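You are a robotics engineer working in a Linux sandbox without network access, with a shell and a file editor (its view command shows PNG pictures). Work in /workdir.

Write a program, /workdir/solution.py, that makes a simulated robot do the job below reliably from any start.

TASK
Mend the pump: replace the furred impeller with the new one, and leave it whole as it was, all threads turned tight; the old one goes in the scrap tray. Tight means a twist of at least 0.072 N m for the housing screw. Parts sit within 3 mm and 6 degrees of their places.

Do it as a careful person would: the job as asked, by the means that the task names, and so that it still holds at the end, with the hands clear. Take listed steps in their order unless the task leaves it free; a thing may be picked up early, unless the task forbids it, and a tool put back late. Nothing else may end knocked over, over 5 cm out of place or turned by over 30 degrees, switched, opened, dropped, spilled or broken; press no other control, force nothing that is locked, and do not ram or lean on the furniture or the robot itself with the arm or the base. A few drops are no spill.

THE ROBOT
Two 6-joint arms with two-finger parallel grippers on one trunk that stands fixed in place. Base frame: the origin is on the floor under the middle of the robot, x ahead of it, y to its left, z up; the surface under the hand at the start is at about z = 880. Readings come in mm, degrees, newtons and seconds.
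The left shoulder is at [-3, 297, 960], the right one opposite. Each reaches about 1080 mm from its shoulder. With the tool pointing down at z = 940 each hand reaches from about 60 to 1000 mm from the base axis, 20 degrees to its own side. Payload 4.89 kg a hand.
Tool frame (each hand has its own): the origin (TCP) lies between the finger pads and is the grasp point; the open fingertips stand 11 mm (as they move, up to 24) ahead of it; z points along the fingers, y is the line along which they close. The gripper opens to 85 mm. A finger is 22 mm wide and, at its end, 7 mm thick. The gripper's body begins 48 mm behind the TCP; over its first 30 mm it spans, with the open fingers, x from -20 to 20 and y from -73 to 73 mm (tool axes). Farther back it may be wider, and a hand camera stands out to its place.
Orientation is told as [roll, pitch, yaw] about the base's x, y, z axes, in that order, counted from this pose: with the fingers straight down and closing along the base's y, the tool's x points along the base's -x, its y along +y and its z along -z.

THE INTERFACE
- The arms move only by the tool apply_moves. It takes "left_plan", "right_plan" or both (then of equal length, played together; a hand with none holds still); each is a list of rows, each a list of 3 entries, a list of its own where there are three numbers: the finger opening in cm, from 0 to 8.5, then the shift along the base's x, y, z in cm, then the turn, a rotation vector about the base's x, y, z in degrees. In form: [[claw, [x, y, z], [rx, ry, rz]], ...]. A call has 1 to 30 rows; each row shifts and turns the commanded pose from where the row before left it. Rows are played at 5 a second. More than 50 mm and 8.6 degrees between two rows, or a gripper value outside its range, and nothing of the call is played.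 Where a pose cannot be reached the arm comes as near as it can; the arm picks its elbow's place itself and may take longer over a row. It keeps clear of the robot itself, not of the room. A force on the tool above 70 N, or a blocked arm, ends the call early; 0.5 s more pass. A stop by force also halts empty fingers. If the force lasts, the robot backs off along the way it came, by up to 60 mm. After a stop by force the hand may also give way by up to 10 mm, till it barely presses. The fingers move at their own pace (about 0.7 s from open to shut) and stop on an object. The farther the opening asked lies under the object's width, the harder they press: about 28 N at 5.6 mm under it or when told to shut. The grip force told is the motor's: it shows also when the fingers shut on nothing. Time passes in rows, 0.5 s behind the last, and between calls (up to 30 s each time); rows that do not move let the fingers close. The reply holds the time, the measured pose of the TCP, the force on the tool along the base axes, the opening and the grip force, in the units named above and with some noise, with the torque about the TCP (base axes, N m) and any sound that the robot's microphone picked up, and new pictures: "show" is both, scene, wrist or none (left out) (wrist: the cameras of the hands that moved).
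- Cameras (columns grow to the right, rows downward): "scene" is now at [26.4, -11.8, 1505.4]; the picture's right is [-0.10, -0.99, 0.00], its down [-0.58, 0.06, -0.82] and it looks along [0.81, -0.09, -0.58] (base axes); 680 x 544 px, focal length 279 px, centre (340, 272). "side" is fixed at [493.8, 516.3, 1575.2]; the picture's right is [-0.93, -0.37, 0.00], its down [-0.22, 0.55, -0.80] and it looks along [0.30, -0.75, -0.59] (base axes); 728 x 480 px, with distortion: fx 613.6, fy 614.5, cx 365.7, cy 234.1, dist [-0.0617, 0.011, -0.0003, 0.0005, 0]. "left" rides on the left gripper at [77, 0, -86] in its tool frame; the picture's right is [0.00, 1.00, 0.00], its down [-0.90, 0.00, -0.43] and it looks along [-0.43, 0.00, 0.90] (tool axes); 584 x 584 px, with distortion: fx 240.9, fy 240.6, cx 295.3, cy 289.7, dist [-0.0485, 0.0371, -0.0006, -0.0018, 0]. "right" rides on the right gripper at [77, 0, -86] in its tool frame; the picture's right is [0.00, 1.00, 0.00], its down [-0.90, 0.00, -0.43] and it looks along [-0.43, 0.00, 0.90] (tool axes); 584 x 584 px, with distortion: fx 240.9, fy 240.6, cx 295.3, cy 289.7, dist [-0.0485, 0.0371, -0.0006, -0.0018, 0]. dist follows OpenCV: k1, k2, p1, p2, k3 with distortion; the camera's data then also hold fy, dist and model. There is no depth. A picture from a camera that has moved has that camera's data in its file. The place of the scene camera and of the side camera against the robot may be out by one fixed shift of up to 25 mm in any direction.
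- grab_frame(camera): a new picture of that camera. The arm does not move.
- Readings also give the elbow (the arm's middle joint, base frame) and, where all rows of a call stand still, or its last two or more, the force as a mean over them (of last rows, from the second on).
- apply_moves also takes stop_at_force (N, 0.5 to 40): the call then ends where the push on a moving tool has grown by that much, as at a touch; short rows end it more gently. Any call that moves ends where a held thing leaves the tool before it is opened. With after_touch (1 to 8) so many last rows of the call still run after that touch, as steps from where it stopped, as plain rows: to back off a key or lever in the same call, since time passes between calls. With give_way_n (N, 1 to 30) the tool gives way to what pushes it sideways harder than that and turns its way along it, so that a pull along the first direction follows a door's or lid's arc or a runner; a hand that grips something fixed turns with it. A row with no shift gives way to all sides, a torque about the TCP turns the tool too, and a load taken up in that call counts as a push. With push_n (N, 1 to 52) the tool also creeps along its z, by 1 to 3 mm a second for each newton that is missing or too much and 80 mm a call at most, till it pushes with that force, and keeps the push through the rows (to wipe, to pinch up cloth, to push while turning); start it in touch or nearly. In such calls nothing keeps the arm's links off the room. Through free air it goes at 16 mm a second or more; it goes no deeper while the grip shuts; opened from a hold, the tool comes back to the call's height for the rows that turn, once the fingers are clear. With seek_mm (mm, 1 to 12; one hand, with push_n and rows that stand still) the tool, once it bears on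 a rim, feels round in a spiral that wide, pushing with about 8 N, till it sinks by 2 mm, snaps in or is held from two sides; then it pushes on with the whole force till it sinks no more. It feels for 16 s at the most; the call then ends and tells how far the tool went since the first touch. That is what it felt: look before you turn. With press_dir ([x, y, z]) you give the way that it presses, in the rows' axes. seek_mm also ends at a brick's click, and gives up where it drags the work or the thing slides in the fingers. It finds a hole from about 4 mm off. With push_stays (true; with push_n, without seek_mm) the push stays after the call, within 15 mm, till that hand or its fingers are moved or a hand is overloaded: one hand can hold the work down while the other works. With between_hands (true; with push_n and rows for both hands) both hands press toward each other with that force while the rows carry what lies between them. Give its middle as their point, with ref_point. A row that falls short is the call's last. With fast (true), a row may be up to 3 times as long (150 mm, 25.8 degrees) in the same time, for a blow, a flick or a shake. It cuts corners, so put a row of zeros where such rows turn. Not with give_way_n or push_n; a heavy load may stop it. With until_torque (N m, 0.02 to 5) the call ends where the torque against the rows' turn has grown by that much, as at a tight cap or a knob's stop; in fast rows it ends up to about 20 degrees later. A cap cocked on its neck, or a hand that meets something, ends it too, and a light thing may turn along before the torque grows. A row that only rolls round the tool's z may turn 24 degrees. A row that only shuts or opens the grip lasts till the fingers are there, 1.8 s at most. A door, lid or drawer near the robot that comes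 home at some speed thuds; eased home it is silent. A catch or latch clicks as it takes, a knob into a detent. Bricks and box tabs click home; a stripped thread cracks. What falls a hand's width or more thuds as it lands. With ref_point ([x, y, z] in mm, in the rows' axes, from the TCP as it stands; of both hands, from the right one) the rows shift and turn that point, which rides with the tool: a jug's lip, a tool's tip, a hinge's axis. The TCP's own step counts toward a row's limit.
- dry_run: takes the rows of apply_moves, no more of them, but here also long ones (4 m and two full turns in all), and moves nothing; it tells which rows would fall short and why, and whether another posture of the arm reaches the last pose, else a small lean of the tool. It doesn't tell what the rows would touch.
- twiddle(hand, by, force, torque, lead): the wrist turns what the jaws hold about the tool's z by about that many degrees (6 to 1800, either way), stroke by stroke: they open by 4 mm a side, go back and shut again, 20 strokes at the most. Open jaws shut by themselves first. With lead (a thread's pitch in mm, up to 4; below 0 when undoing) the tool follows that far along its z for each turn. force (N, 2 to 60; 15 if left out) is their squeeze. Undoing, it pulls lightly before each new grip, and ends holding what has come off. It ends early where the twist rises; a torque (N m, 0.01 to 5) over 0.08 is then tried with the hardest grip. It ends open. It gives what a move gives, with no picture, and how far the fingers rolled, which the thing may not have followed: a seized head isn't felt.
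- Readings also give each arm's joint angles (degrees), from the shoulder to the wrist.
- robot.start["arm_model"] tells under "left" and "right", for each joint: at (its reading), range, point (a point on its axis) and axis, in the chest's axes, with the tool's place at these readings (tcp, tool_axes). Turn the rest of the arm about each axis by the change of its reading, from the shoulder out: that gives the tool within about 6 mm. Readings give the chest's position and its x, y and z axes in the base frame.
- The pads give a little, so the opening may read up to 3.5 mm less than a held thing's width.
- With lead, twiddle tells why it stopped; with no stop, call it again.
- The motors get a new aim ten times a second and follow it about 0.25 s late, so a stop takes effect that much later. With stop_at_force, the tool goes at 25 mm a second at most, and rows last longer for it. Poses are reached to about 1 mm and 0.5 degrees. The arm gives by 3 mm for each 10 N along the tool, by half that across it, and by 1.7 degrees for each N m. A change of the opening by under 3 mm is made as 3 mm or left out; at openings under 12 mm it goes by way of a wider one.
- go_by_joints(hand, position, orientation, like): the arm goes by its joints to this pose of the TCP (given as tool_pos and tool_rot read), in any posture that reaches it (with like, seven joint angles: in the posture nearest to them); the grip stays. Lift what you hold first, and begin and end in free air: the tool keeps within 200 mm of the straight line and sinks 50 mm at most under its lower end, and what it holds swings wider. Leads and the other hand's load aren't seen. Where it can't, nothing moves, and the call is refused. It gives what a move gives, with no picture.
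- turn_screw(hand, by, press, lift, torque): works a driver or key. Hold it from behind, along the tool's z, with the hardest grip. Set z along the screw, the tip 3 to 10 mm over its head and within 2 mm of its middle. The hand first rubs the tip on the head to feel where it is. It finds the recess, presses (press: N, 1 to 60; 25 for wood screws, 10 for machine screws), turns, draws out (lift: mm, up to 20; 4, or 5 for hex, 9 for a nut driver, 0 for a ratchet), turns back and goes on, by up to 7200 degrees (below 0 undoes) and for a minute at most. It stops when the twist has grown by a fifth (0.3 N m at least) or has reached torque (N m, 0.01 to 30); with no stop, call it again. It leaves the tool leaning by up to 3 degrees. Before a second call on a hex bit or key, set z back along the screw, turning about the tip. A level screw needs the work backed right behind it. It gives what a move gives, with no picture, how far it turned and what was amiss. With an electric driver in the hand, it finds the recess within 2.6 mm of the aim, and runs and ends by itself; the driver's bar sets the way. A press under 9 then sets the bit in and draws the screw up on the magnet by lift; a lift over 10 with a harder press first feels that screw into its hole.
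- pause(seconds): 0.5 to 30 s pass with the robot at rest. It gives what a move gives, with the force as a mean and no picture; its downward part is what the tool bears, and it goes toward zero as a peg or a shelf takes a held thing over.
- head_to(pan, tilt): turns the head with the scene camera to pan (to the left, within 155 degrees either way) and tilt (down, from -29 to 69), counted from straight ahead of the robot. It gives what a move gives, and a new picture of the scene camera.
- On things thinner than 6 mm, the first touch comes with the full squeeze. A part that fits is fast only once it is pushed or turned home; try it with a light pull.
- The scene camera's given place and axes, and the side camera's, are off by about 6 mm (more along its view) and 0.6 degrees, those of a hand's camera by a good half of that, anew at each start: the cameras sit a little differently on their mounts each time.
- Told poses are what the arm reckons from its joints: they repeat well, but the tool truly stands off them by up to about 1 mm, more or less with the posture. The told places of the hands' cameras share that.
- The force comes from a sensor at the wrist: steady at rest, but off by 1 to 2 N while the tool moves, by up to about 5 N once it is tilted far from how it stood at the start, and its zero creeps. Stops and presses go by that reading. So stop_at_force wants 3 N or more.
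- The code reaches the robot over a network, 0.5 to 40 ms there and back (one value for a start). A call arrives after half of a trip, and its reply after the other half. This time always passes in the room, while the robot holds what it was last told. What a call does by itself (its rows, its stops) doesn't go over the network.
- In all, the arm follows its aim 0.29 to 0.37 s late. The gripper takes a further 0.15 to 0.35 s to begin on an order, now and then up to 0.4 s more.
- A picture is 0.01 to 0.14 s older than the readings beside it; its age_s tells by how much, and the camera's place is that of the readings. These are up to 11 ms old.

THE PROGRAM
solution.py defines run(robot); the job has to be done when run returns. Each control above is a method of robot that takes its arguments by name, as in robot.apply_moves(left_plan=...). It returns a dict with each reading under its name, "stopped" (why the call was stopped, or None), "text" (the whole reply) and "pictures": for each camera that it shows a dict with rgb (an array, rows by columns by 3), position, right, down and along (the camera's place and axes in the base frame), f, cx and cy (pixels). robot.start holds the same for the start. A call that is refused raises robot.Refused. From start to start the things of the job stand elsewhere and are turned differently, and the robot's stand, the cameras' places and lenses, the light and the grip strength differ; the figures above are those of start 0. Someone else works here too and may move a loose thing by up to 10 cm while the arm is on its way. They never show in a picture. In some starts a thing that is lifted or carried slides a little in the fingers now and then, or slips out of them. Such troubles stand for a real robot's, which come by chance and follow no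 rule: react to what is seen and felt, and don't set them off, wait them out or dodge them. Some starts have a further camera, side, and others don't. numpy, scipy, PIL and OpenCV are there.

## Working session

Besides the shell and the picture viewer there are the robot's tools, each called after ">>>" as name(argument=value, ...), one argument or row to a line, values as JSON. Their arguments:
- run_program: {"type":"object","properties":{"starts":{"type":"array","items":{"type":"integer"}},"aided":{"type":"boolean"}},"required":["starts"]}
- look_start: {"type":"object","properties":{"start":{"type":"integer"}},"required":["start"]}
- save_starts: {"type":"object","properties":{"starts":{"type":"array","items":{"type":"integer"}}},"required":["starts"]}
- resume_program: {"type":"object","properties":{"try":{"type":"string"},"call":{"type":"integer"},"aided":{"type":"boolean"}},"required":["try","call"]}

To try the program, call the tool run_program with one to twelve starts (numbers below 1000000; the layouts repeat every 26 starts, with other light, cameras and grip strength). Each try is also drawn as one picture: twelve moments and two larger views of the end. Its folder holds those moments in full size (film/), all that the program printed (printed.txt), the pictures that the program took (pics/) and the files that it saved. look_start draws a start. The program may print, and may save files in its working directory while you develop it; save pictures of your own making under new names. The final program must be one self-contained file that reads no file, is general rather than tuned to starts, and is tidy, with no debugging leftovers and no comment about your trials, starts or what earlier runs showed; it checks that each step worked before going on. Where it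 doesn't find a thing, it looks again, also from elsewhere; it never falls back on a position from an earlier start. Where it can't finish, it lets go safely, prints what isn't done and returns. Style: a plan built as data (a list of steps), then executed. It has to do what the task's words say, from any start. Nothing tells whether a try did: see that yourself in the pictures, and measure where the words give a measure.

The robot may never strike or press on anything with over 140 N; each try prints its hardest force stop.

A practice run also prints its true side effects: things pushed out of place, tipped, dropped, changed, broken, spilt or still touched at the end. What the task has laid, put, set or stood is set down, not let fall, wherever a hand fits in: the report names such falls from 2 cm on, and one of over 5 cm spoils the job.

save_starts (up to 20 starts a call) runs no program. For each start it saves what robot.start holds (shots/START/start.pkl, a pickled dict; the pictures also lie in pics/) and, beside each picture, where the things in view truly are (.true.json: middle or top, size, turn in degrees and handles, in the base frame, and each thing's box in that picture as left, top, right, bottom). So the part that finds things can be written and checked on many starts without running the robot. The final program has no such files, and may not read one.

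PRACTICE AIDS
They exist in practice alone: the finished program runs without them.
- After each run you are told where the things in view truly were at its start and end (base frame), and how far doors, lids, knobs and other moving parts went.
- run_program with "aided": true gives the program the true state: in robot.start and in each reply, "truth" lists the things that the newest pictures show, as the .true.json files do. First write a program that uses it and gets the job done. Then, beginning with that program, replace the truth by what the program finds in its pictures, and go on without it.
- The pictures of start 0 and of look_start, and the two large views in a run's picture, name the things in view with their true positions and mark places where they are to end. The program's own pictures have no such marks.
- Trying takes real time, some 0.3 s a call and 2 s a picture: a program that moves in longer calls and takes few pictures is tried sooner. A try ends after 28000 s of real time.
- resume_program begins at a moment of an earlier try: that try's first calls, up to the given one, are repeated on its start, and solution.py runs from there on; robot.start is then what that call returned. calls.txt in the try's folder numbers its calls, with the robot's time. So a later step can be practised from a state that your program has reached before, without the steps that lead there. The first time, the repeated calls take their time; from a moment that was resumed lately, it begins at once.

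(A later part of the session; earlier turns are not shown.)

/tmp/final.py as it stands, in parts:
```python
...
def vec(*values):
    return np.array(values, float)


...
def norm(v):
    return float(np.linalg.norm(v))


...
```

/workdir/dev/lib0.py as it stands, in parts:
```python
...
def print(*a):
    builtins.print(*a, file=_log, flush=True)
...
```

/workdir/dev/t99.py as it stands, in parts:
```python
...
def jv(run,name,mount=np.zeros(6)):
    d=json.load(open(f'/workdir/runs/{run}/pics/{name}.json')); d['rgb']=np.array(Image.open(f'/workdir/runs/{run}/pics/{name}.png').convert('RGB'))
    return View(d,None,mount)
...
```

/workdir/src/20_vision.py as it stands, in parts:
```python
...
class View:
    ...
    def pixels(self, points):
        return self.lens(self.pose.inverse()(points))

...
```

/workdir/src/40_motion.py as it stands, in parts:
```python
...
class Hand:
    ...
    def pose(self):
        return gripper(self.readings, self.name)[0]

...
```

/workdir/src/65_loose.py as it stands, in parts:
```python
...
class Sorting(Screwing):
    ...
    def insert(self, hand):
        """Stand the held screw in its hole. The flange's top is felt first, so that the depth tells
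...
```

>>> run_program(
  starts=[260,261,262,263,264,265,266,267,268,269,270,271],
)

```text
start 260: the program ran to its end; ended at 1344 s after 642 calls; force stops 0; side effects: none; picture: runs/068_start260/film.png
truly, at the start (base frame, mm): new impeller middle [710.0, -297.0, 901.0], turned 110.0 degrees; strainer middle [795.0, -120.0, 981.0], turned -90.0 degrees; pump housing middle [786.0, -120.0, 998.0], turned -90.0 degrees; housing screw middle [795.0, -72.0, 957.0], turned -90.0 degrees; housing screw middle [795.0, -168.0, 957.0], turned -90.0 degrees; drainpump scrap top [825.0, 3.0, 894.0], turned -179.0 degrees
truly, at the end (base frame, mm): new impeller middle [794.0, -121.0, 969.0], turned 151.0 degrees; strainer middle [794.0, -121.0, 981.0], turned -89.0 degrees; pump housing middle [785.0, -121.0, 998.0], turned -90.0 degrees; housing screw middle [794.0, -73.0, 957.0], turned 119.0 degrees; housing screw middle [794.0, -169.0, 957.0], turned 142.0 degrees; furred impeller middle [824.0, 4.0, 907.0], turned -89.0 degrees; drainpump scrap top [825.0, 3.0, 894.0], turned -179.0 degrees; cross screwdriver middle [856.0, -294.0, 905.0], turned -90.0 degrees; pump motor middle [794.0, -121.0, 934.0], turned -90.0 degrees; drain pump job board middle [805.0, -120.0, 893.0], turned -90.0 degrees; washed stamp middle [950.0, -460.0, 915.0], turned -90.0 degrees
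truly, parts that move: ticket printer power switch turns from 0 (shut) to 24 (open) degrees: -0 at the start, -0 to -0 on the way, -0 at the end; ticket printer print key slides from 0 (shut) to 3 (open) mm: -0 at the start, -0 to -0 on the way, -0 at the end; ticket printer lid turns from 0 (shut) to 95 (open) degrees: -0 at the start, -0 to -0 on the way, -0 at the end; tickets drawer slides from 0 (shut) to 390 (open) mm: 0 at the start, 0 to 0 on the way, 0 at the end
Done: the pump has its new impeller and both screws are tight.

start 261: the program ran to its end; ended at 1237 s after 588 calls; force stops 0; side effects: none; picture: runs/068_start261/film.png
truly, at the start (base frame, mm): new impeller middle [710.0, -114.0, 901.0], turned -84.0 degrees; pump housing middle [786.0, 30.0, 998.0], turned -90.0 degrees; housing screw middle [795.0, -18.0, 957.0], turned -90.0 degrees; drainpump scrap top [805.0, 220.0, 894.0], turned -90.0 degrees; scrap tray middle [805.0, 220.0, 904.0], turned -90.0 degrees; pump motor middle [795.0, 30.0, 934.0], turned -90.0 degrees
truly, at the end (base frame, mm): new impeller middle [796.0, 29.0, 969.0], turned -90.0 degrees; pump housing middle [788.0, 28.0, 998.0], turned -90.0 degrees; housing screw middle [796.0, -20.0, 957.0], turned -128.0 degrees; furred impeller middle [805.0, 219.0, 907.0], turned -61.0 degrees; drainpump scrap top [806.0, 219.0, 894.0], turned -90.0 degrees; scrap tray middle [806.0, 219.0, 904.0], turned -90.0 degrees; cross screwdriver middle [854.0, -145.0, 898.0], turned -88.0 degrees; washed stamp middle [950.0, -310.0, 915.0], turned -90.0 degrees
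truly, parts that move: ticket printer power switch turns from 0 (shut) to 24 (open) degrees: -0 at the start, -0 to -0 on the way, -0 at the end; ticket printer print key slides from 0 (shut) to 3 (open) mm: -0 at the start, -0 to -0 on the way, -0 at the end; ticket printer lid turns from 0 (shut) to 95 (open) degrees: -0 at the start, -0 to -0 on the way, -0 at the end; tickets drawer slides from 0 (shut) to 390 (open) mm: 0 at the start, 0 to 0 on the way, 0 at the end
Trying to tighten the left screw: the screwdriver has slipped out of the right hand.
Done: the pump has its new impeller and both screws are tight.

start 262: the program ran to its end; ended at 1236 s after 597 calls; force stops 0; side effects: none; picture: runs/068_start262/film.png
truly, at the start (base frame, mm): new impeller middle [708.0, -246.0, 900.0], turned -117.0 degrees; strainer middle [795.0, -70.0, 981.0], turned -90.0 degrees; pump housing middle [786.0, -70.0, 998.0], turned -90.0 degrees; housing screw middle [795.0, -22.0, 957.0], turned -90.0 degrees; housing screw middle [795.0, -118.0, 957.0], turned -90.0 degrees; drainpump scrap top [817.0, 69.0, 894.0], turned -17.0 degrees; pump motor middle [795.0, -70.0, 934.0], turned -90.0 degrees; drain pump job board middle [805.0, -70.0, 893.0], turned -90.0 degrees; cross screwdriver middle [855.0, -245.0, 905.0], turned -90.0 degrees
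truly, at the end (base frame, mm): new impeller middle [796.0, -71.0, 969.0], turned -90.0 degrees; strainer middle [795.0, -71.0, 981.0], turned -90.0 degrees; pump housing middle [786.0, -71.0, 998.0], turned -90.0 degrees; housing screw middle [796.0, -23.0, 957.0], turned 121.0 degrees; housing screw middle [795.0, -119.0, 957.0], turned 142.0 degrees; furred impeller middle [817.0, 69.0, 907.0], turned -107.0 degrees; drainpump scrap top [817.0, 69.0, 894.0], turned -17.0 degrees; cross screwdriver middle [857.0, -245.0, 905.0], turned -90.0 degrees; pump motor middle [795.0, -71.0, 934.0], turned -90.0 degrees; washed stamp middle [950.0, -410.0, 915.0], turned -90.0 degrees
truly, parts that move: ticket printer power switch turns from 0 (shut) to 24 (open) degrees: -0 at the start, -0 to -0 on the way, -0 at the end; ticket printer print key slides from 0 (shut) to 3 (open) mm: -0 at the start, -0 to -0 on the way, -0 at the end; ticket printer lid turns from 0 (shut) to 95 (open) degrees: -0 at the start, -0 to -0 on the way, -0 at the end; tickets drawer slides from 0 (shut) to 390 (open) mm: 0 at the start, 0 to 0 on the way, 0 at the end
Done: the pump has its new impeller and both screws are tight.

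start 263: the program ran to its end; ended at 1102 s after 524 calls; force stops 0; side effects: none; picture: runs/068_start263/film.png
truly, at the start (base frame, mm): new impeller middle [679.0, -21.0, 903.0], turned 174.0 degrees; pump housing middle [736.0, 80.0, 998.0], turned -90.0 degrees; housing screw middle [745.0, 32.0, 957.0], turned -90.0 degrees; drainpump scrap top [755.0, 270.0, 894.0], turned -90.0 degrees; scrap tray middle [755.0, 270.0, 904.0], turned -90.0 degrees; pump motor middle [745.0, 80.0, 934.0], turned -90.0 degrees; drain pump job board middle [755.0, 80.0, 893.0], turned -90.0 degrees
truly, at the end (base frame, mm): new impeller middle [745.0, 79.0, 969.0], turned -152.0 degrees; pump housing middle [736.0, 79.0, 998.0], turned -90.0 degrees; housing screw middle [745.0, 31.0, 957.0], turned 114.0 degrees; furred impeller middle [756.0, 270.0, 907.0], turned -61.0 degrees; drainpump scrap top [755.0, 270.0, 894.0], turned -90.0 degrees; scrap tray middle [755.0, 270.0, 904.0], turned -90.0 degrees; pump motor middle [745.0, 79.0, 934.0], turned -90.0 degrees; washed stamp middle [900.0, -260.0, 915.0], turned -90.0 degrees; drain pump job board middle [755.0, 80.0, 893.0], turned -90.0 degrees; cross screwdriver middle [806.0, -96.0, 905.0], turned -91.0 degrees
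truly, parts that move: ticket printer power switch turns from 0 (shut) to 24 (open) degrees: -0 at the start, -0 to -0 on the way, -0 at the end; ticket printer print key slides from 0 (shut) to 3 (open) mm: -0 at the start, -0 to -0 on the way, -0 at the end; ticket printer lid turns from 0 (shut) to 95 (open) degrees: -0 at the start, -0 to -0 on the way, -0 at the end; tickets drawer slides from 0 (shut) to 390 (open) mm: 0 at the start, 0 to 0 on the way, 0 at the end
Done: the pump has its new impeller and both screws are tight.

start 264: the program ran to its end; ended at 1234 s after 581 calls; force stops 0; side effects: none; picture: runs/068_start264/film.png
truly, at the start (base frame, mm): new impeller middle [776.0, -239.0, 903.0], turned 108.0 degrees; pump housing middle [836.0, -120.0, 998.0], turned -90.0 degrees; housing screw middle [845.0, -168.0, 957.0], turned -90.0 degrees; drainpump scrap top [855.0, 70.0, 894.0], turned -90.0 degrees
truly, at the end (base frame, mm): new impeller middle [845.0, -120.0, 969.0], turned 90.0 degrees; pump housing middle [836.0, -121.0, 998.0], turned -90.0 degrees; housing screw middle [845.0, -72.0, 957.0], turned 122.0 degrees; housing screw middle [845.0, -168.0, 957.0], turned 110.0 degrees; furred impeller middle [858.0, 69.0, 907.0], turned -61.0 degrees; drainpump scrap top [855.0, 70.0, 894.0], turned -90.0 degrees; cross screwdriver middle [906.0, -294.0, 905.0], turned -91.0 degrees; pump motor middle [845.0, -120.0, 934.0], turned -90.0 degrees; drain pump job board middle [855.0, -120.0, 893.0], turned -90.0 degrees
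truly, parts that move: ticket printer power switch turns from 0 (shut) to 24 (open) degrees: -0 at the start, -0 to -0 on the way, -0 at the end; ticket printer print key slides from 0 (shut) to 3 (open) mm: -0 at the start, -0 to -0 on the way, -0 at the end; ticket printer lid turns from 0 (shut) to 95 (open) degrees: -0 at the start, -0 to -0 on the way, -0 at the end; tickets drawer slides from 0 (shut) to 390 (open) mm: 0 at the start, 0 to 0 on the way, 0 at the end
Done: the pump has its new impeller and both screws are tight.

start 265: the program ran to its end; ended at 1130 s after 527 calls; force stops 0; side effects: none; picture: runs/068_start265/film.png
truly, at the start (base frame, mm): new impeller middle [714.0, -140.0, 902.0], turned 20.0 degrees; pump housing middle [786.0, 30.0, 998.0], turned -90.0 degrees; housing screw middle [795.0, 78.0, 957.0], turned -90.0 degrees; drainpump scrap top [805.0, 220.0, 894.0], turned -90.0 degrees
truly, at the end (base frame, mm): new impeller middle [796.0, 30.0, 969.0], turned 32.0 degrees; pump housing middle [787.0, 30.0, 998.0], turned -90.0 degrees; housing screw middle [796.0, 78.0, 957.0], turned 99.0 degrees; housing screw middle [796.0, -18.0, 957.0], turned 90.0 degrees; furred impeller middle [805.0, 220.0, 907.0], turned -61.0 degrees; drainpump scrap top [805.0, 220.0, 894.0], turned -90.0 degrees; scrap tray middle [805.0, 220.0, 904.0], turned -90.0 degrees; cross screwdriver middle [857.0, -146.0, 905.0], turned -92.0 degrees; washed stamp middle [950.0, -310.0, 915.0], turned -90.0 degrees
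truly, parts that move: ticket printer power switch turns from 0 (shut) to 24 (open) degrees: -0 at the start, -0 to -0 on the way, -0 at the end; ticket printer print key slides from 0 (shut) to 3 (open) mm: -0 at the start, -0 to -0 on the way, -0 at the end; ticket printer lid turns from 0 (shut) to 95 (open) degrees: -0 at the start, -0 to -0 on the way, -0 at the end; tickets drawer slides from 0 (shut) to 390 (open) mm: 0 at the start, 0 to 0 on the way, 0 at the end
Trying to tighten the left screw: the screwdriver has slipped out of the right hand.
Done: the pump has its new impeller and both screws are tight.

start 266: the program ran to its end; ended at 1278 s after 597 calls; force stops 0; side effects: none; picture: runs/068_start266/film.png
truly, at the start (base frame, mm): new impeller middle [714.0, -198.0, 902.0], turned -148.0 degrees; strainer middle [795.0, -70.0, 981.0], turned -90.0 degrees; pump housing middle [786.0, -70.0, 998.0], turned -90.0 degrees; housing screw middle [795.0, -22.0, 957.0], turned -90.0 degrees; housing screw middle [795.0, -118.0, 957.0], turned -90.0 degrees; drainpump scrap top [805.0, 120.0, 894.0], turned -90.0 degrees; scrap tray middle [805.0, 120.0, 904.0], turned -90.0 degrees; pump motor middle [795.0, -70.0, 934.0], turned -90.0 degrees
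truly, at the end (base frame, mm): new impeller middle [796.0, -70.0, 969.0], turned -150.0 degrees; strainer middle [796.0, -70.0, 981.0], turned -91.0 degrees; pump housing middle [787.0, -71.0, 998.0], turned -90.0 degrees; housing screw middle [796.0, -22.0, 957.0], turned 137.0 degrees; housing screw middle [796.0, -118.0, 957.0], turned 144.0 degrees; furred impeller middle [806.0, 120.0, 907.0], turned -59.0 degrees; drainpump scrap top [805.0, 120.0, 894.0], turned -90.0 degrees; cross screwdriver middle [856.0, -244.0, 905.0], turned -90.0 degrees; scrap tray middle [805.0, 120.0, 904.0], turned -90.0 degrees; pump motor middle [796.0, -70.0, 934.0], turned -90.0 degrees; washed stamp middle [950.0, -410.0, 915.0], turned -90.0 degrees
truly, parts that move: ticket printer power switch turns from 0 (shut) to 24 (open) degrees: -0 at the start, -0 to -0 on the way, -0 at the end; ticket printer print key slides from 0 (shut) to 3 (open) mm: -0 at the start, -0 to -0 on the way, -0 at the end; ticket printer lid turns from 0 (shut) to 95 (open) degrees: -0 at the start, -0 to -0 on the way, -0 at the end; tickets drawer slides from 0 (shut) to 390 (open) mm: 0 at the start, 0 to 0 on the way, 0 at the end
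Done: the pump has its new impeller and both screws are tight.

start 267: the program ran to its end; ended at 1182 s after 566 calls; force stops 0; side effects: none; picture: runs/068_start267/film.png
truly, at the start (base frame, mm): new impeller middle [737.0, -79.0, 903.0], turned 178.0 degrees; strainer middle [745.0, 80.0, 981.0], turned -90.0 degrees; pump housing middle [736.0, 80.0, 998.0], turned -90.0 degrees; housing screw middle [745.0, 128.0, 957.0], turned -90.0 degrees; housing screw middle [745.0, 32.0, 957.0], turned -90.0 degrees; drainpump scrap top [755.0, 270.0, 894.0], turned -90.0 degrees; pump motor middle [745.0, 80.0, 934.0], turned -90.0 degrees; scrap tray middle [755.0, 270.0, 904.0], turned -90.0 degrees; cross screwdriver middle [805.0, -95.0, 905.0], turned -90.0 degrees
truly, at the end (base frame, mm): new impeller middle [745.0, 80.0, 969.0], turned -152.0 degrees; strainer middle [746.0, 79.0, 981.0], turned -91.0 degrees; pump housing middle [737.0, 79.0, 998.0], turned -90.0 degrees; housing screw middle [746.0, 128.0, 957.0], turned 83.0 degrees; housing screw middle [745.0, 32.0, 957.0], turned 84.0 degrees; furred impeller middle [755.0, 269.0, 907.0], turned -63.0 degrees; drainpump scrap top [755.0, 270.0, 894.0], turned -90.0 degrees; scrap tray middle [755.0, 270.0, 904.0], turned -90.0 degrees; pump motor middle [745.0, 80.0, 934.0], turned -90.0 degrees; washed stamp middle [900.0, -260.0, 915.0], turned -90.0 degrees; drain pump job board middle [755.0, 80.0, 893.0], turned -90.0 degrees; cross screwdriver middle [805.0, -96.0, 898.0], turned -89.0 degrees
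truly, parts that move: ticket printer power switch turns from 0 (shut) to 24 (open) degrees: -0 at the start, -0 to -0 on the way, -0 at the end; ticket printer print key slides from 0 (shut) to 3 (open) mm: -0 at the start, -0 to -0 on the way, -0 at the end; ticket printer lid turns from 0 (shut) to 95 (open) degrees: -0 at the start, -0 to -0 on the way, -0 at the end; tickets drawer slides from 0 (shut) to 390 (open) mm: 0 at the start, 0 to 0 on the way, 0 at the end
Trying to undo the left screw: the screwdriver has slipped out of the right hand.
Done: the pump has its new impeller and both screws are tight.

start 268: the program ran to its end; ended at 1275 s after 588 calls; force stops 0; side effects: none; picture: runs/068_start268/film.png
truly, at the start (base frame, mm): new impeller middle [753.0, -221.0, 903.0], turned 61.0 degrees; pump housing middle [786.0, -70.0, 998.0], turned -90.0 degrees; housing screw middle [795.0, -22.0, 957.0], turned -90.0 degrees; housing screw middle [795.0, -118.0, 957.0], turned -90.0 degrees; drainpump scrap top [805.0, 120.0, 894.0], turned -90.0 degrees; pump motor middle [795.0, -70.0, 934.0], turned -90.0 degrees
truly, at the end (base frame, mm): new impeller middle [796.0, -71.0, 969.0], turned 91.0 degrees; pump housing middle [787.0, -72.0, 998.0], turned -90.0 degrees; housing screw middle [796.0, -23.0, 957.0], turned -148.0 degrees; housing screw middle [796.0, -119.0, 957.0], turned 111.0 degrees; furred impeller middle [805.0, 120.0, 907.0], turned -57.0 degrees; drainpump scrap top [805.0, 120.0, 894.0], turned -90.0 degrees; cross screwdriver middle [857.0, -245.0, 905.0], turned -90.0 degrees; scrap tray middle [805.0, 120.0, 904.0], turned -90.0 degrees; pump motor middle [796.0, -71.0, 934.0],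 turned -90.0 degrees; washed stamp middle [950.0, -410.0, 915.0], turned -90.0 degrees
truly, parts that move: ticket printer power switch turns from 0 (shut) to 24 (open) degrees: -0 at the start, -0 to -0 on the way, -0 at the end; ticket printer print key slides from 0 (shut) to 3 (open) mm: -0 at the start, -0 to -0 on the way, -0 at the end; ticket printer lid turns from 0 (shut) to 95 (open) degrees: -0 at the start, -0 to -0 on the way, -0 at the end; tickets drawer slides from 0 (shut) to 390 (open) mm: 0 at the start, 0 to 0 on the way, 0 at the end
Done: the pump has its new impeller and both screws are tight.

start 269: the program ran to its end; ended at 1317 s after 622 calls; force stops 0; side effects: none; picture: runs/068_start269/film.png
truly, at the start (base frame, mm): new impeller middle [775.0, -150.0, 903.0], turned -90.0 degrees; strainer middle [795.0, -20.0, 981.0], turned -90.0 degrees; pump housing middle [786.0, -20.0, 998.0], turned -90.0 degrees; housing screw middle [795.0, 28.0, 957.0], turned -90.0 degrees; housing screw middle [795.0, -68.0, 957.0], turned -90.0 degrees; furred impeller middle [795.0, -20.0, 969.0], turned -90.0 degrees; drainpump scrap top [841.0, 103.0, 894.0], turned -180.0 degrees; pump motor middle [795.0, -20.0, 934.0], turned -90.0 degrees; cross screwdriver middle [855.0, -195.0, 905.0], turned -90.0 degrees; drain pump job board middle [805.0, -20.0, 893.0], turned -90.0 degrees
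truly, at the end (base frame, mm): new impeller middle [796.0, -20.0, 969.0], turned -92.0 degrees; strainer middle [797.0, -19.0, 981.0], turned -91.0 degrees; pump housing middle [787.0, -19.0, 998.0], turned -90.0 degrees; housing screw middle [796.0, 28.0, 957.0], turned 29.0 degrees; housing screw middle [796.0, -68.0, 957.0], turned 149.0 degrees; furred impeller middle [830.0, 119.0, 907.0], turned -57.0 degrees; drainpump scrap top [841.0, 103.0, 894.0], turned -180.0 degrees; cross screwdriver middle [855.0, -195.0, 898.0], turned -91.0 degrees; washed stamp middle [950.0, -360.0, 915.0], turned -90.0 degrees; scrap tray middle [841.0, 103.0, 904.0], turned -180.0 degrees
truly, parts that move: ticket printer power switch turns from 0 (shut) to 24 (open) degrees: -0 at the start, -0 to -0 on the way, -0 at the end; ticket printer print key slides from 0 (shut) to 3 (open) mm: -0 at the start, -0 to -0 on the way, -0 at the end; tickets drawer slides from 0 (shut) to 390 (open) mm: 0 at the start, 0 to 0 on the way, 0 at the end
Trying to undo the left screw: the screwdriver has slipped out of the right hand.
Done: the pump has its new impeller and both screws are tight.

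start 270: the program ran to its end; ended at 1112 s after 507 calls; force stops 0; side effects: none; picture: runs/068_start270/film.png
truly, at the start (base frame, mm): new impeller middle [713.0, -114.0, 902.0], turned -176.0 degrees; strainer middle [795.0, 30.0, 981.0], turned -90.0 degrees; pump housing middle [786.0, 30.0, 998.0], turned -90.0 degrees; housing screw middle [795.0, 78.0, 957.0], turned -90.0 degrees; furred impeller middle [795.0, 30.0, 969.0], turned -90.0 degrees; drainpump scrap top [805.0, 220.0, 894.0], turned -90.0 degrees; scrap tray middle [805.0, 220.0, 904.0], turned -90.0 degrees; cross screwdriver middle [855.0, -145.0, 905.0], turned -90.0 degrees
truly, at the end (base frame, mm): new impeller middle [795.0, 30.0, 969.0], turned -150.0 degrees; strainer middle [794.0, 29.0, 981.0], turned -91.0 degrees; pump housing middle [786.0, 29.0, 998.0], turned -90.0 degrees; housing screw middle [795.0, 77.0, 957.0], turned 90.0 degrees; housing screw middle [795.0, -19.0, 957.0], turned 114.0 degrees; furred impeller middle [805.0, 220.0, 907.0], turned -60.0 degrees; drainpump scrap top [805.0, 220.0, 894.0], turned -90.0 degrees; scrap tray middle [805.0, 220.0, 904.0], turned -90.0 degrees; cross screwdriver middle [856.0, -145.0, 905.0], turned -91.0 degrees; washed stamp middle [950.0, -310.0, 915.0], turned -90.0 degrees
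truly, parts that move: ticket printer power switch turns from 0 (shut) to 24 (open) degrees: -0 at the start, -0 to -0 on the way, -0 at the end; ticket printer print key slides from 0 (shut) to 3 (open) mm: -0 at the start, -0 to -0 on the way, -0 at the end; tickets drawer slides from 0 (shut) to 390 (open) mm: 0 at the start, 0 to 0 on the way, 0 at the end
Done: the pump has its new impeller and both screws are tight.

start 271: the program ran to its end; ended at 1258 s after 582 calls; force stops 0; side effects: none; picture: runs/068_start271/film.png
truly, at the start (base frame, mm): new impeller middle [846.0, -224.0, 903.0], turned -169.0 degrees; strainer middle [845.0, -120.0, 981.0], turned -90.0 degrees; pump housing middle [836.0, -120.0, 998.0], turned -90.0 degrees; housing screw middle [845.0, -72.0, 957.0], turned -90.0 degrees; housing screw middle [845.0, -168.0, 957.0], turned -90.0 degrees; drainpump scrap top [855.0, 70.0, 894.0], turned -90.0 degrees; pump motor middle [845.0, -120.0, 934.0], turned -90.0 degrees
truly, at the end (base frame, mm): new impeller middle [845.0, -122.0, 969.0], turned 149.0 degrees; strainer middle [844.0, -121.0, 981.0], turned -90.0 degrees; pump housing middle [836.0, -122.0, 998.0], turned -90.0 degrees; housing screw middle [845.0, -73.0, 957.0], turned 123.0 degrees; housing screw middle [845.0, -169.0, 957.0], turned 100.0 degrees; furred impeller middle [858.0, 70.0, 907.0], turned -60.0 degrees; drainpump scrap top [855.0, 70.0, 894.0], turned -90.0 degrees; cross screwdriver middle [906.0, -295.0, 905.0], turned -91.0 degrees; pump motor middle [845.0, -121.0, 934.0], turned -90.0 degrees; drain pump job board middle [855.0, -121.0, 893.0], turned -90.0 degrees
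truly, parts that move: ticket printer power switch turns from 0 (shut) to 24 (open) degrees: -0 at the start, -0 to -0 on the way, -0 at the end; ticket printer print key slides from 0 (shut) to 3 (open) mm: -0 at the start, -0 to -0 on the way, -0 at the end; ticket printer lid turns from 0 (shut) to 95 (open) degrees: -0 at the start, -0 to -0 on the way, -0 at the end; tickets drawer slides from 0 (shut) to 390 (open) mm: 0 at the start, 0 to 0 on the way, 0 at the end
Done: the pump has its new impeller and both screws are tight.
```

```bash
cd /workdir; cat dev/t103.py; cat dev/t99.py | head -30; ls runs/068_start261/pics | tail -12; ls runs/068_start263/pics | tail -12; ls runs/068_start261/film; cmp solution.py runs/068_start271/solution.py && echo same
```

```text
# the last clear look at each screw after it was tightened, for a run without truth in view
import sys; sys.path.insert(0,'/workdir/dev')
from t99 import *
PS={'241':(745.5,80),'244':(793,29.5),'246':(795,-120)}
rows=[]
for run in sys.argv[1:]:
    P=PS[run[-3:]]
    names=[os.path.basename(f)[:-5] for f in sorted(glob.glob(f'/workdir/runs/{run}/pics/*.json')) if 'scene' not in f and 'side' not in f]
    ims=[]
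    for s in (1,-1):
        p=vec(P[0],P[1]+48*s,963)
        for n in names[-4:]:
            v=jv(run,n); c=v.pixels(p); d=norm(v.pose.p-p); h=max(8,int(25*241/d))
            M=np.array([[100/h,0,100-c[0]*100/h],[0,100/h,100-c[1]*100/h]])
            im=cv2.warpAffine(v.rgb,M,(200,200),flags=cv2.INTER_CUBIC); cv2.putText(im,f'{run[-3:]} {n} {s}',(3,14),0,.45,(255,0,0),1); ims.append(im)
    rows.append(np.hstack(ims))
cv2.imwrite('/tmp/a.png',np.vstack(rows)[...,::-1])
import sys; sys.path.insert(0,'/workdir/dev')
from core import *
import json
def jv(run,name,mount=np.zeros(6)):
    d=json.load(open(f'/workdir/runs/{run}/pics/{name}.json')); d['rgb']=np.array(Image.open(f'/workdir/runs/{run}/pics/{name}.png').convert('RGB'))
    return View(d,None,mount)
def calib(views,board):
    guess = scan(views[0], board_shape, board, yaws(1.5, 7), 80, 4.0)[0]
    g0=guess
    rough, terms = rough_mount(views), []
    guess = guess.shifted(views[0].told.R @ rough[:3])
    for view in views:
        def board_seen(x, view=view):
            return view.told.nudged(rough + x[:6]).inverse() @ guess.nudged(x[6:12])
        terms += [(view, board_shape, board_seen),
                  (view, housing_shape, lambda x, seen=board_seen: seen(x) @ Pose(Z * PLATE_TOP).nudged(x[12:])),
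                  (view, fingers_shape, lambda x: CAMERA.nudged(rough + x[:6]).inverse())]
    x, shares = fit(terms, [4, 4, 4, 0.4, 0.4, 0.4, 10, 10, 10, 0.1, 0.1, 5, 2, 2, 0, 0, 0, 2],
                    (16, 12, 9, 7, 5, 4, 3, 2, 1.5, 1.5))
    b=guess.nudged(x[6:12])
    log('scan',g0.p,g0.yaw,'rough',rough[:3],'mount',rough+x[:6],'board',b.p,b.yaw,x[12:],'shares',np.reshape(shares,(3,3)).mean(0))
    return upright(b.p,b.yaw),rough+x[:6]
if __name__=='__main__':
    run='060_start240'; board=upright((795,-70,890))
    for names in (['004_left','006_left','007_left'],['011_right','012_right','014_right'],['015_right','017_right','018_right'],['020_right','022_right','023_right']):
        views=[jv(run,n) for n in names]
        board,m=calib(views,board)
        cv2.imwrite(f'/tmp/c_{names[0]}.png',np.hstack([overlay(jv(run,n,m),[(board_shape,board),(housing_shape,board.shifted(Z*66)),(fingers_shape,jv(run,n).told@CAMERA.inverse())],2,(0,0,584,584)) for n in names[:2]])[...,::-1])
595_left.json
595_left.png
599_left.json
599_left.png
603_left.json
603_left.png
607_left.json
607_left.png
625_left.json
625_left.png
642_right.json
642_right.png
531_left.json
531_left.png
534_left.json
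534_left.png
538_left.json
538_left.png
542_left.json
542_left.png
559_left.json
559_left.png
577_right.json
577_right.png
00_0s.png
01_66s.png
02_101s.png
03_149s.png
04_215s.png
05_302s.png
06_420s.png
07_585s.png
08_804s.png
09_941s.png
10_1102s.png
11_1237s.png
same
```

View /workdir/runs/068_start263/film.png

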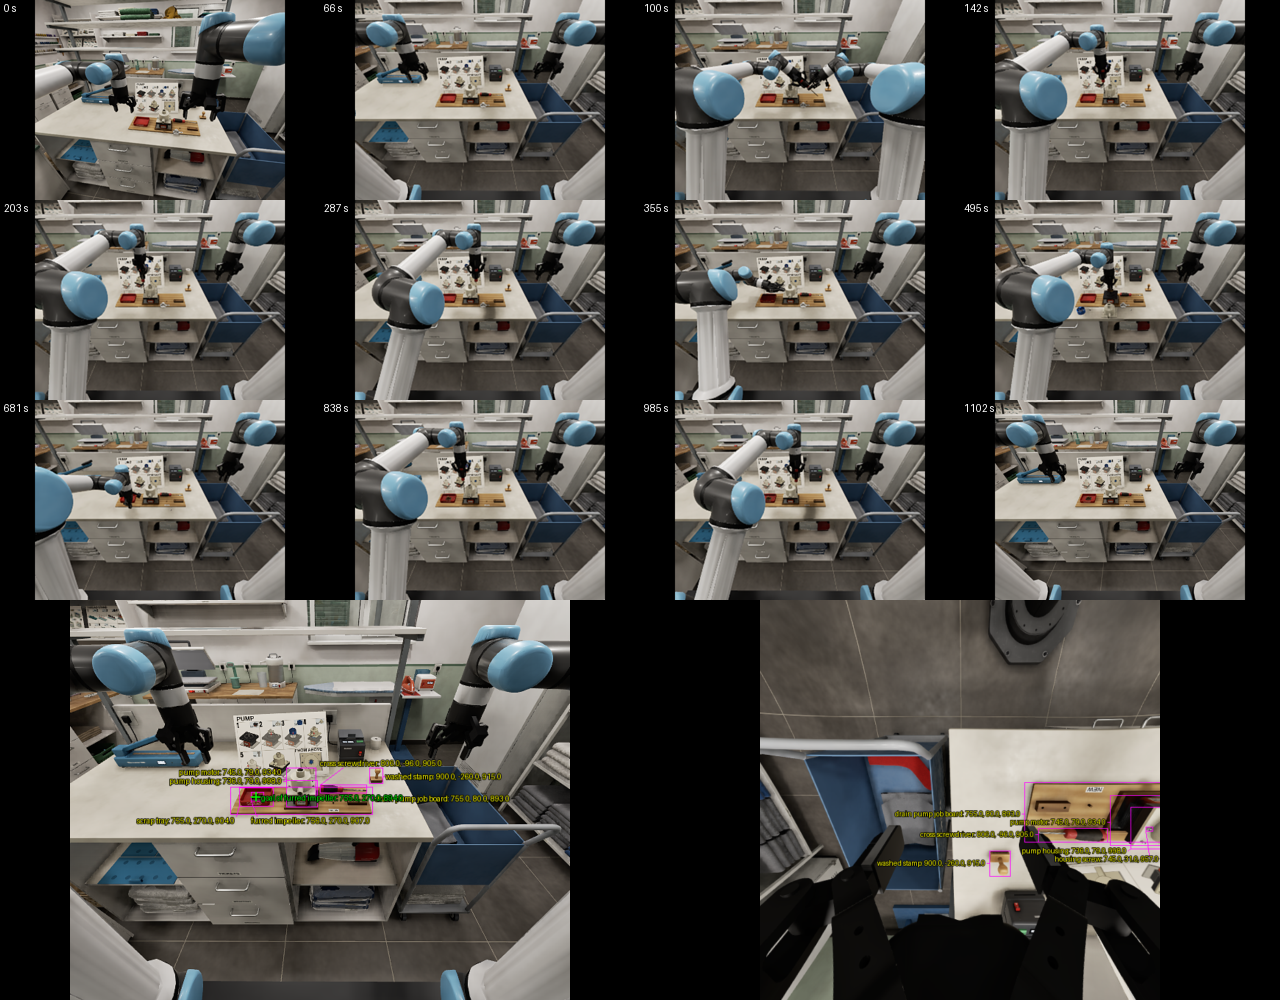

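```bash
cd /workdir && cmp solution.py solution_068.py && echo same && cat dev/t103.py && cat dev/t99.py | head -50 && ls runs | grep 068
```

```text
same
# the last clear look at each screw after it was tightened, for a run without truth in view
import sys; sys.path.insert(0,'/workdir/dev')
from t99 import *
PS={'241':(745.5,80),'244':(793,29.5),'246':(795,-120)}
rows=[]
for run in sys.argv[1:]:
    P=PS[run[-3:]]
    names=[os.path.basename(f)[:-5] for f in sorted(glob.glob(f'/workdir/runs/{run}/pics/*.json')) if 'scene' not in f and 'side' not in f]
    ims=[]
    for s in (1,-1):
        p=vec(P[0],P[1]+48*s,963)
        for n in names[-4:]:
            v=jv(run,n); c=v.pixels(p); d=norm(v.pose.p-p); h=max(8,int(25*241/d))
            M=np.array([[100/h,0,100-c[0]*100/h],[0,100/h,100-c[1]*100/h]])
            im=cv2.warpAffine(v.rgb,M,(200,200),flags=cv2.INTER_CUBIC); cv2.putText(im,f'{run[-3:]} {n} {s}',(3,14),0,.45,(255,0,0),1); ims.append(im)
    rows.append(np.hstack(ims))
cv2.imwrite('/tmp/a.png',np.vstack(rows)[...,::-1])
import sys; sys.path.insert(0,'/workdir/dev')
from core import *
import json
def jv(run,name,mount=np.zeros(6)):
    d=json.load(open(f'/workdir/runs/{run}/pics/{name}.json')); d['rgb']=np.array(Image.open(f'/workdir/runs/{run}/pics/{name}.png').convert('RGB'))
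    return View(d,None,mount)
def calib(views,board):
    guess = scan(views[0], board_shape, board, yaws(1.5, 7), 80, 4.0)[0]
    g0=guess
    rough, terms = rough_mount(views), []
    guess = guess.shifted(views[0].told.R @ rough[:3])
    for view in views:
        def board_seen(x, view=view):
            return view.told.nudged(rough + x[:6]).inverse() @ guess.nudged(x[6:12])
        terms += [(view, board_shape, board_seen),
                  (view, housing_shape, lambda x, seen=board_seen: seen(x) @ Pose(Z * PLATE_TOP).nudged(x[12:])),
                  (view, fingers_shape, lambda x: CAMERA.nudged(rough + x[:6]).inverse())]
    x, shares = fit(terms, [4, 4, 4, 0.4, 0.4, 0.4, 10, 10, 10, 0.1, 0.1, 5, 2, 2, 0, 0, 0, 2],
                    (16, 12, 9, 7, 5, 4, 3, 2, 1.5, 1.5))
    b=guess.nudged(x[6:12])
    log('scan',g0.p,g0.yaw,'rough',rough[:3],'mount',rough+x[:6],'board',b.p,b.yaw,x[12:],'shares',np.reshape(shares,(3,3)).mean(0))
    return upright(b.p,b.yaw),rough+x[:6]
if __name__=='__main__':
    run='060_start240'; board=upright((795,-70,890))
    for names in (['004_left','006_left','007_left'],['011_right','012_right','014_right'],['015_right','017_right','018_right'],['020_right','022_right','023_right']):
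        views=[jv(run,n) for n in names]
        board,m=calib(views,board)
        cv2.imwrite(f'/tmp/c_{names[0]}.png',np.hstack([overlay(jv(run,n,m),[(board_shape,board),(housing_shape,board.shifted(Z*66)),(fingers_shape,jv(run,n).told@CAMERA.inverse())],2,(0,0,584,584)) for n in names[:2]])[...,::-1])
068_start260
068_start261
068_start262
068_start263
068_start264
068_start265
068_start266
068_start267
068_start268
068_start269
068_start270
068_start271
```

```bash
cd /workdir && for s in 261 263; do echo == $s; tail -30 runs/068_start$s/printed.txt; ls runs/068_start$s; ls runs/068_start$s/pics | tail -12; done
```

```text
== 261
Trying to tighten the left screw: the screwdriver has slipped out of the right hand.
Done: the pump has its new impeller and both screws are tight.
calls.txt
film
film.png
pics
printed.txt
solution.py
595_left.json
595_left.png
599_left.json
599_left.png
603_left.json
603_left.png
607_left.json
607_left.png
625_left.json
625_left.png
642_right.json
642_right.png
== 263
Done: the pump has its new impeller and both screws are tight.
calls.txt
film
film.png
pics
printed.txt
solution.py
531_left.json
531_left.png
534_left.json
534_left.png
538_left.json
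538_left.png
542_left.json
542_left.png
559_left.json
559_left.png
577_right.json
577_right.png
```

```bash
cd /workdir && sed -i "s/PS={'241'/PS={'261':(796,28.5),'263':(745,79),'241'/" dev/t103.py && python3 dev/t103.py 068_start261 068_start263 && echo ok; tail -25 runs/068_start261/calls.txt | cut -c1-220; echo; tail -25 runs/068_start263/calls.txt | cut -c1-220
```

```text
ok
564 1194.7 s apply_moves
565 1195.9 s apply_moves
566 1197.3 s apply_moves
567 1199.5 s apply_moves
568 1200.8 s apply_moves
569 1202.6 s apply_moves
570 1206.4 s apply_moves
571 1207.2 s apply_moves
572 1208.2 s apply_moves
573 1209.4 s apply_moves
574 1210.6 s apply_moves
575 1213.6 s apply_moves
576 1215.0 s apply_moves
577 1215.8 s apply_moves
578 1217.1 s apply_moves
579 1219.1 s apply_moves
580 1220.1 s apply_moves
581 1222.6 s apply_moves
582 1224.6 s apply_moves
583 1226.2 s apply_moves
584 1228.2 s apply_moves
585 1229.6 s apply_moves
586 1231.4 s apply_moves
587 1233.9 s apply_moves
588 1236.5 s apply_moves

500 1059.8 s apply_moves
501 1061.2 s apply_moves
502 1063.4 s apply_moves
503 1064.6 s apply_moves
504 1066.5 s apply_moves
505 1070.3 s apply_moves
506 1071.1 s apply_moves
507 1072.2 s apply_moves
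508 1073.4 s apply_moves
509 1074.6 s apply_moves
510 1075.8 s apply_moves
511 1078.9 s apply_moves
512 1080.7 s apply_moves
513 1081.5 s apply_moves
514 1083.0 s apply_moves
515 1085.0 s apply_moves
516 1086.9 s apply_moves
517 1088.9 s apply_moves
518 1090.9 s apply_moves
519 1092.5 s apply_moves
520 1094.5 s apply_moves
521 1095.7 s apply_moves
522 1097.5 s apply_moves
523 1099.8 s apply_moves
524 1102.2 s apply_moves
```

View /tmp/a.png

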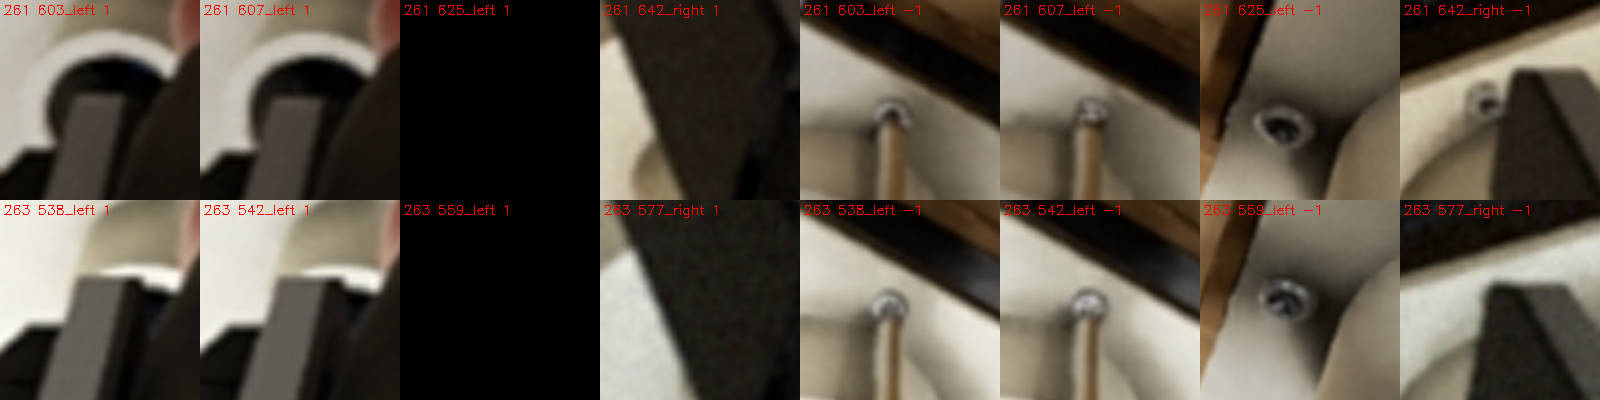

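```bash
cd /workdir && cat > dev/t104.py <<'EOF'
import sys; sys.path.insert(0,'/workdir/dev')
from t99 import *
PS={'261':(796,28.5),'263':(745,79)}
rows=[]
for run in sys.argv[1:]:
    P=PS[run[-3:]]
    names=[os.path.basename(f)[:-5] for f in sorted(glob.glob(f'/workdir/runs/{run}/pics/*.json')) if 'scene' not in f and 'side' not in f]
    print(run,names[-24:])
    p=vec(P[0],P[1]+48,963); ims=[]
    for n in names[-24:]:
        v=jv(run,n); c=v.pixels(p); d=norm(v.pose.p-p); h=max(8,int(25*241/d))
        M=np.array([[100/h,0,100-c[0]*100/h],[0,100/h,100-c[1]*100/h]])
        im=cv2.warpAffine(v.rgb,M,(200,200),flags=cv2.INTER_CUBIC); cv2.putText(im,f'{run[-3:]} {n}',(3,14),0,.45,(255,0,0),1); ims.append(im)
    rows+= [np.hstack(ims[i:i+8]) for i in (0,8,16)]
cv2.imwrite('/tmp/a.png',np.vstack(rows)[...,::-1])
EOF
python3 dev/t104.py 068_start261 068_start263; ls runs/068_start261/film
```

```text
068_start261 ['506_left', '521_left', '523_left', '528_left', '532_left', '535_left', '540_left', '543_left', '546_left', '550_left', '554_left', '572_left', '573_left', '577_left', '581_left', '585_left', '588_left', '592_left', '595_left', '599_left', '603_left', '607_left', '625_left', '642_right']
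068_start263 ['432_right', '444_right', '445_left', '459_left', '461_left', '465_left', '471_left', '474_left', '478_left', '482_left', '486_left', '491_left', '510_left', '511_left', '516_left', '519_left', '523_left', '528_left', '531_left', '534_left', '538_left', '542_left', '559_left', '577_right']
00_0s.png
01_66s.png
02_101s.png
03_149s.png
04_215s.png
05_302s.png
06_420s.png
07_585s.png
08_804s.png
09_941s.png
10_1102s.png
11_1237s.png
```

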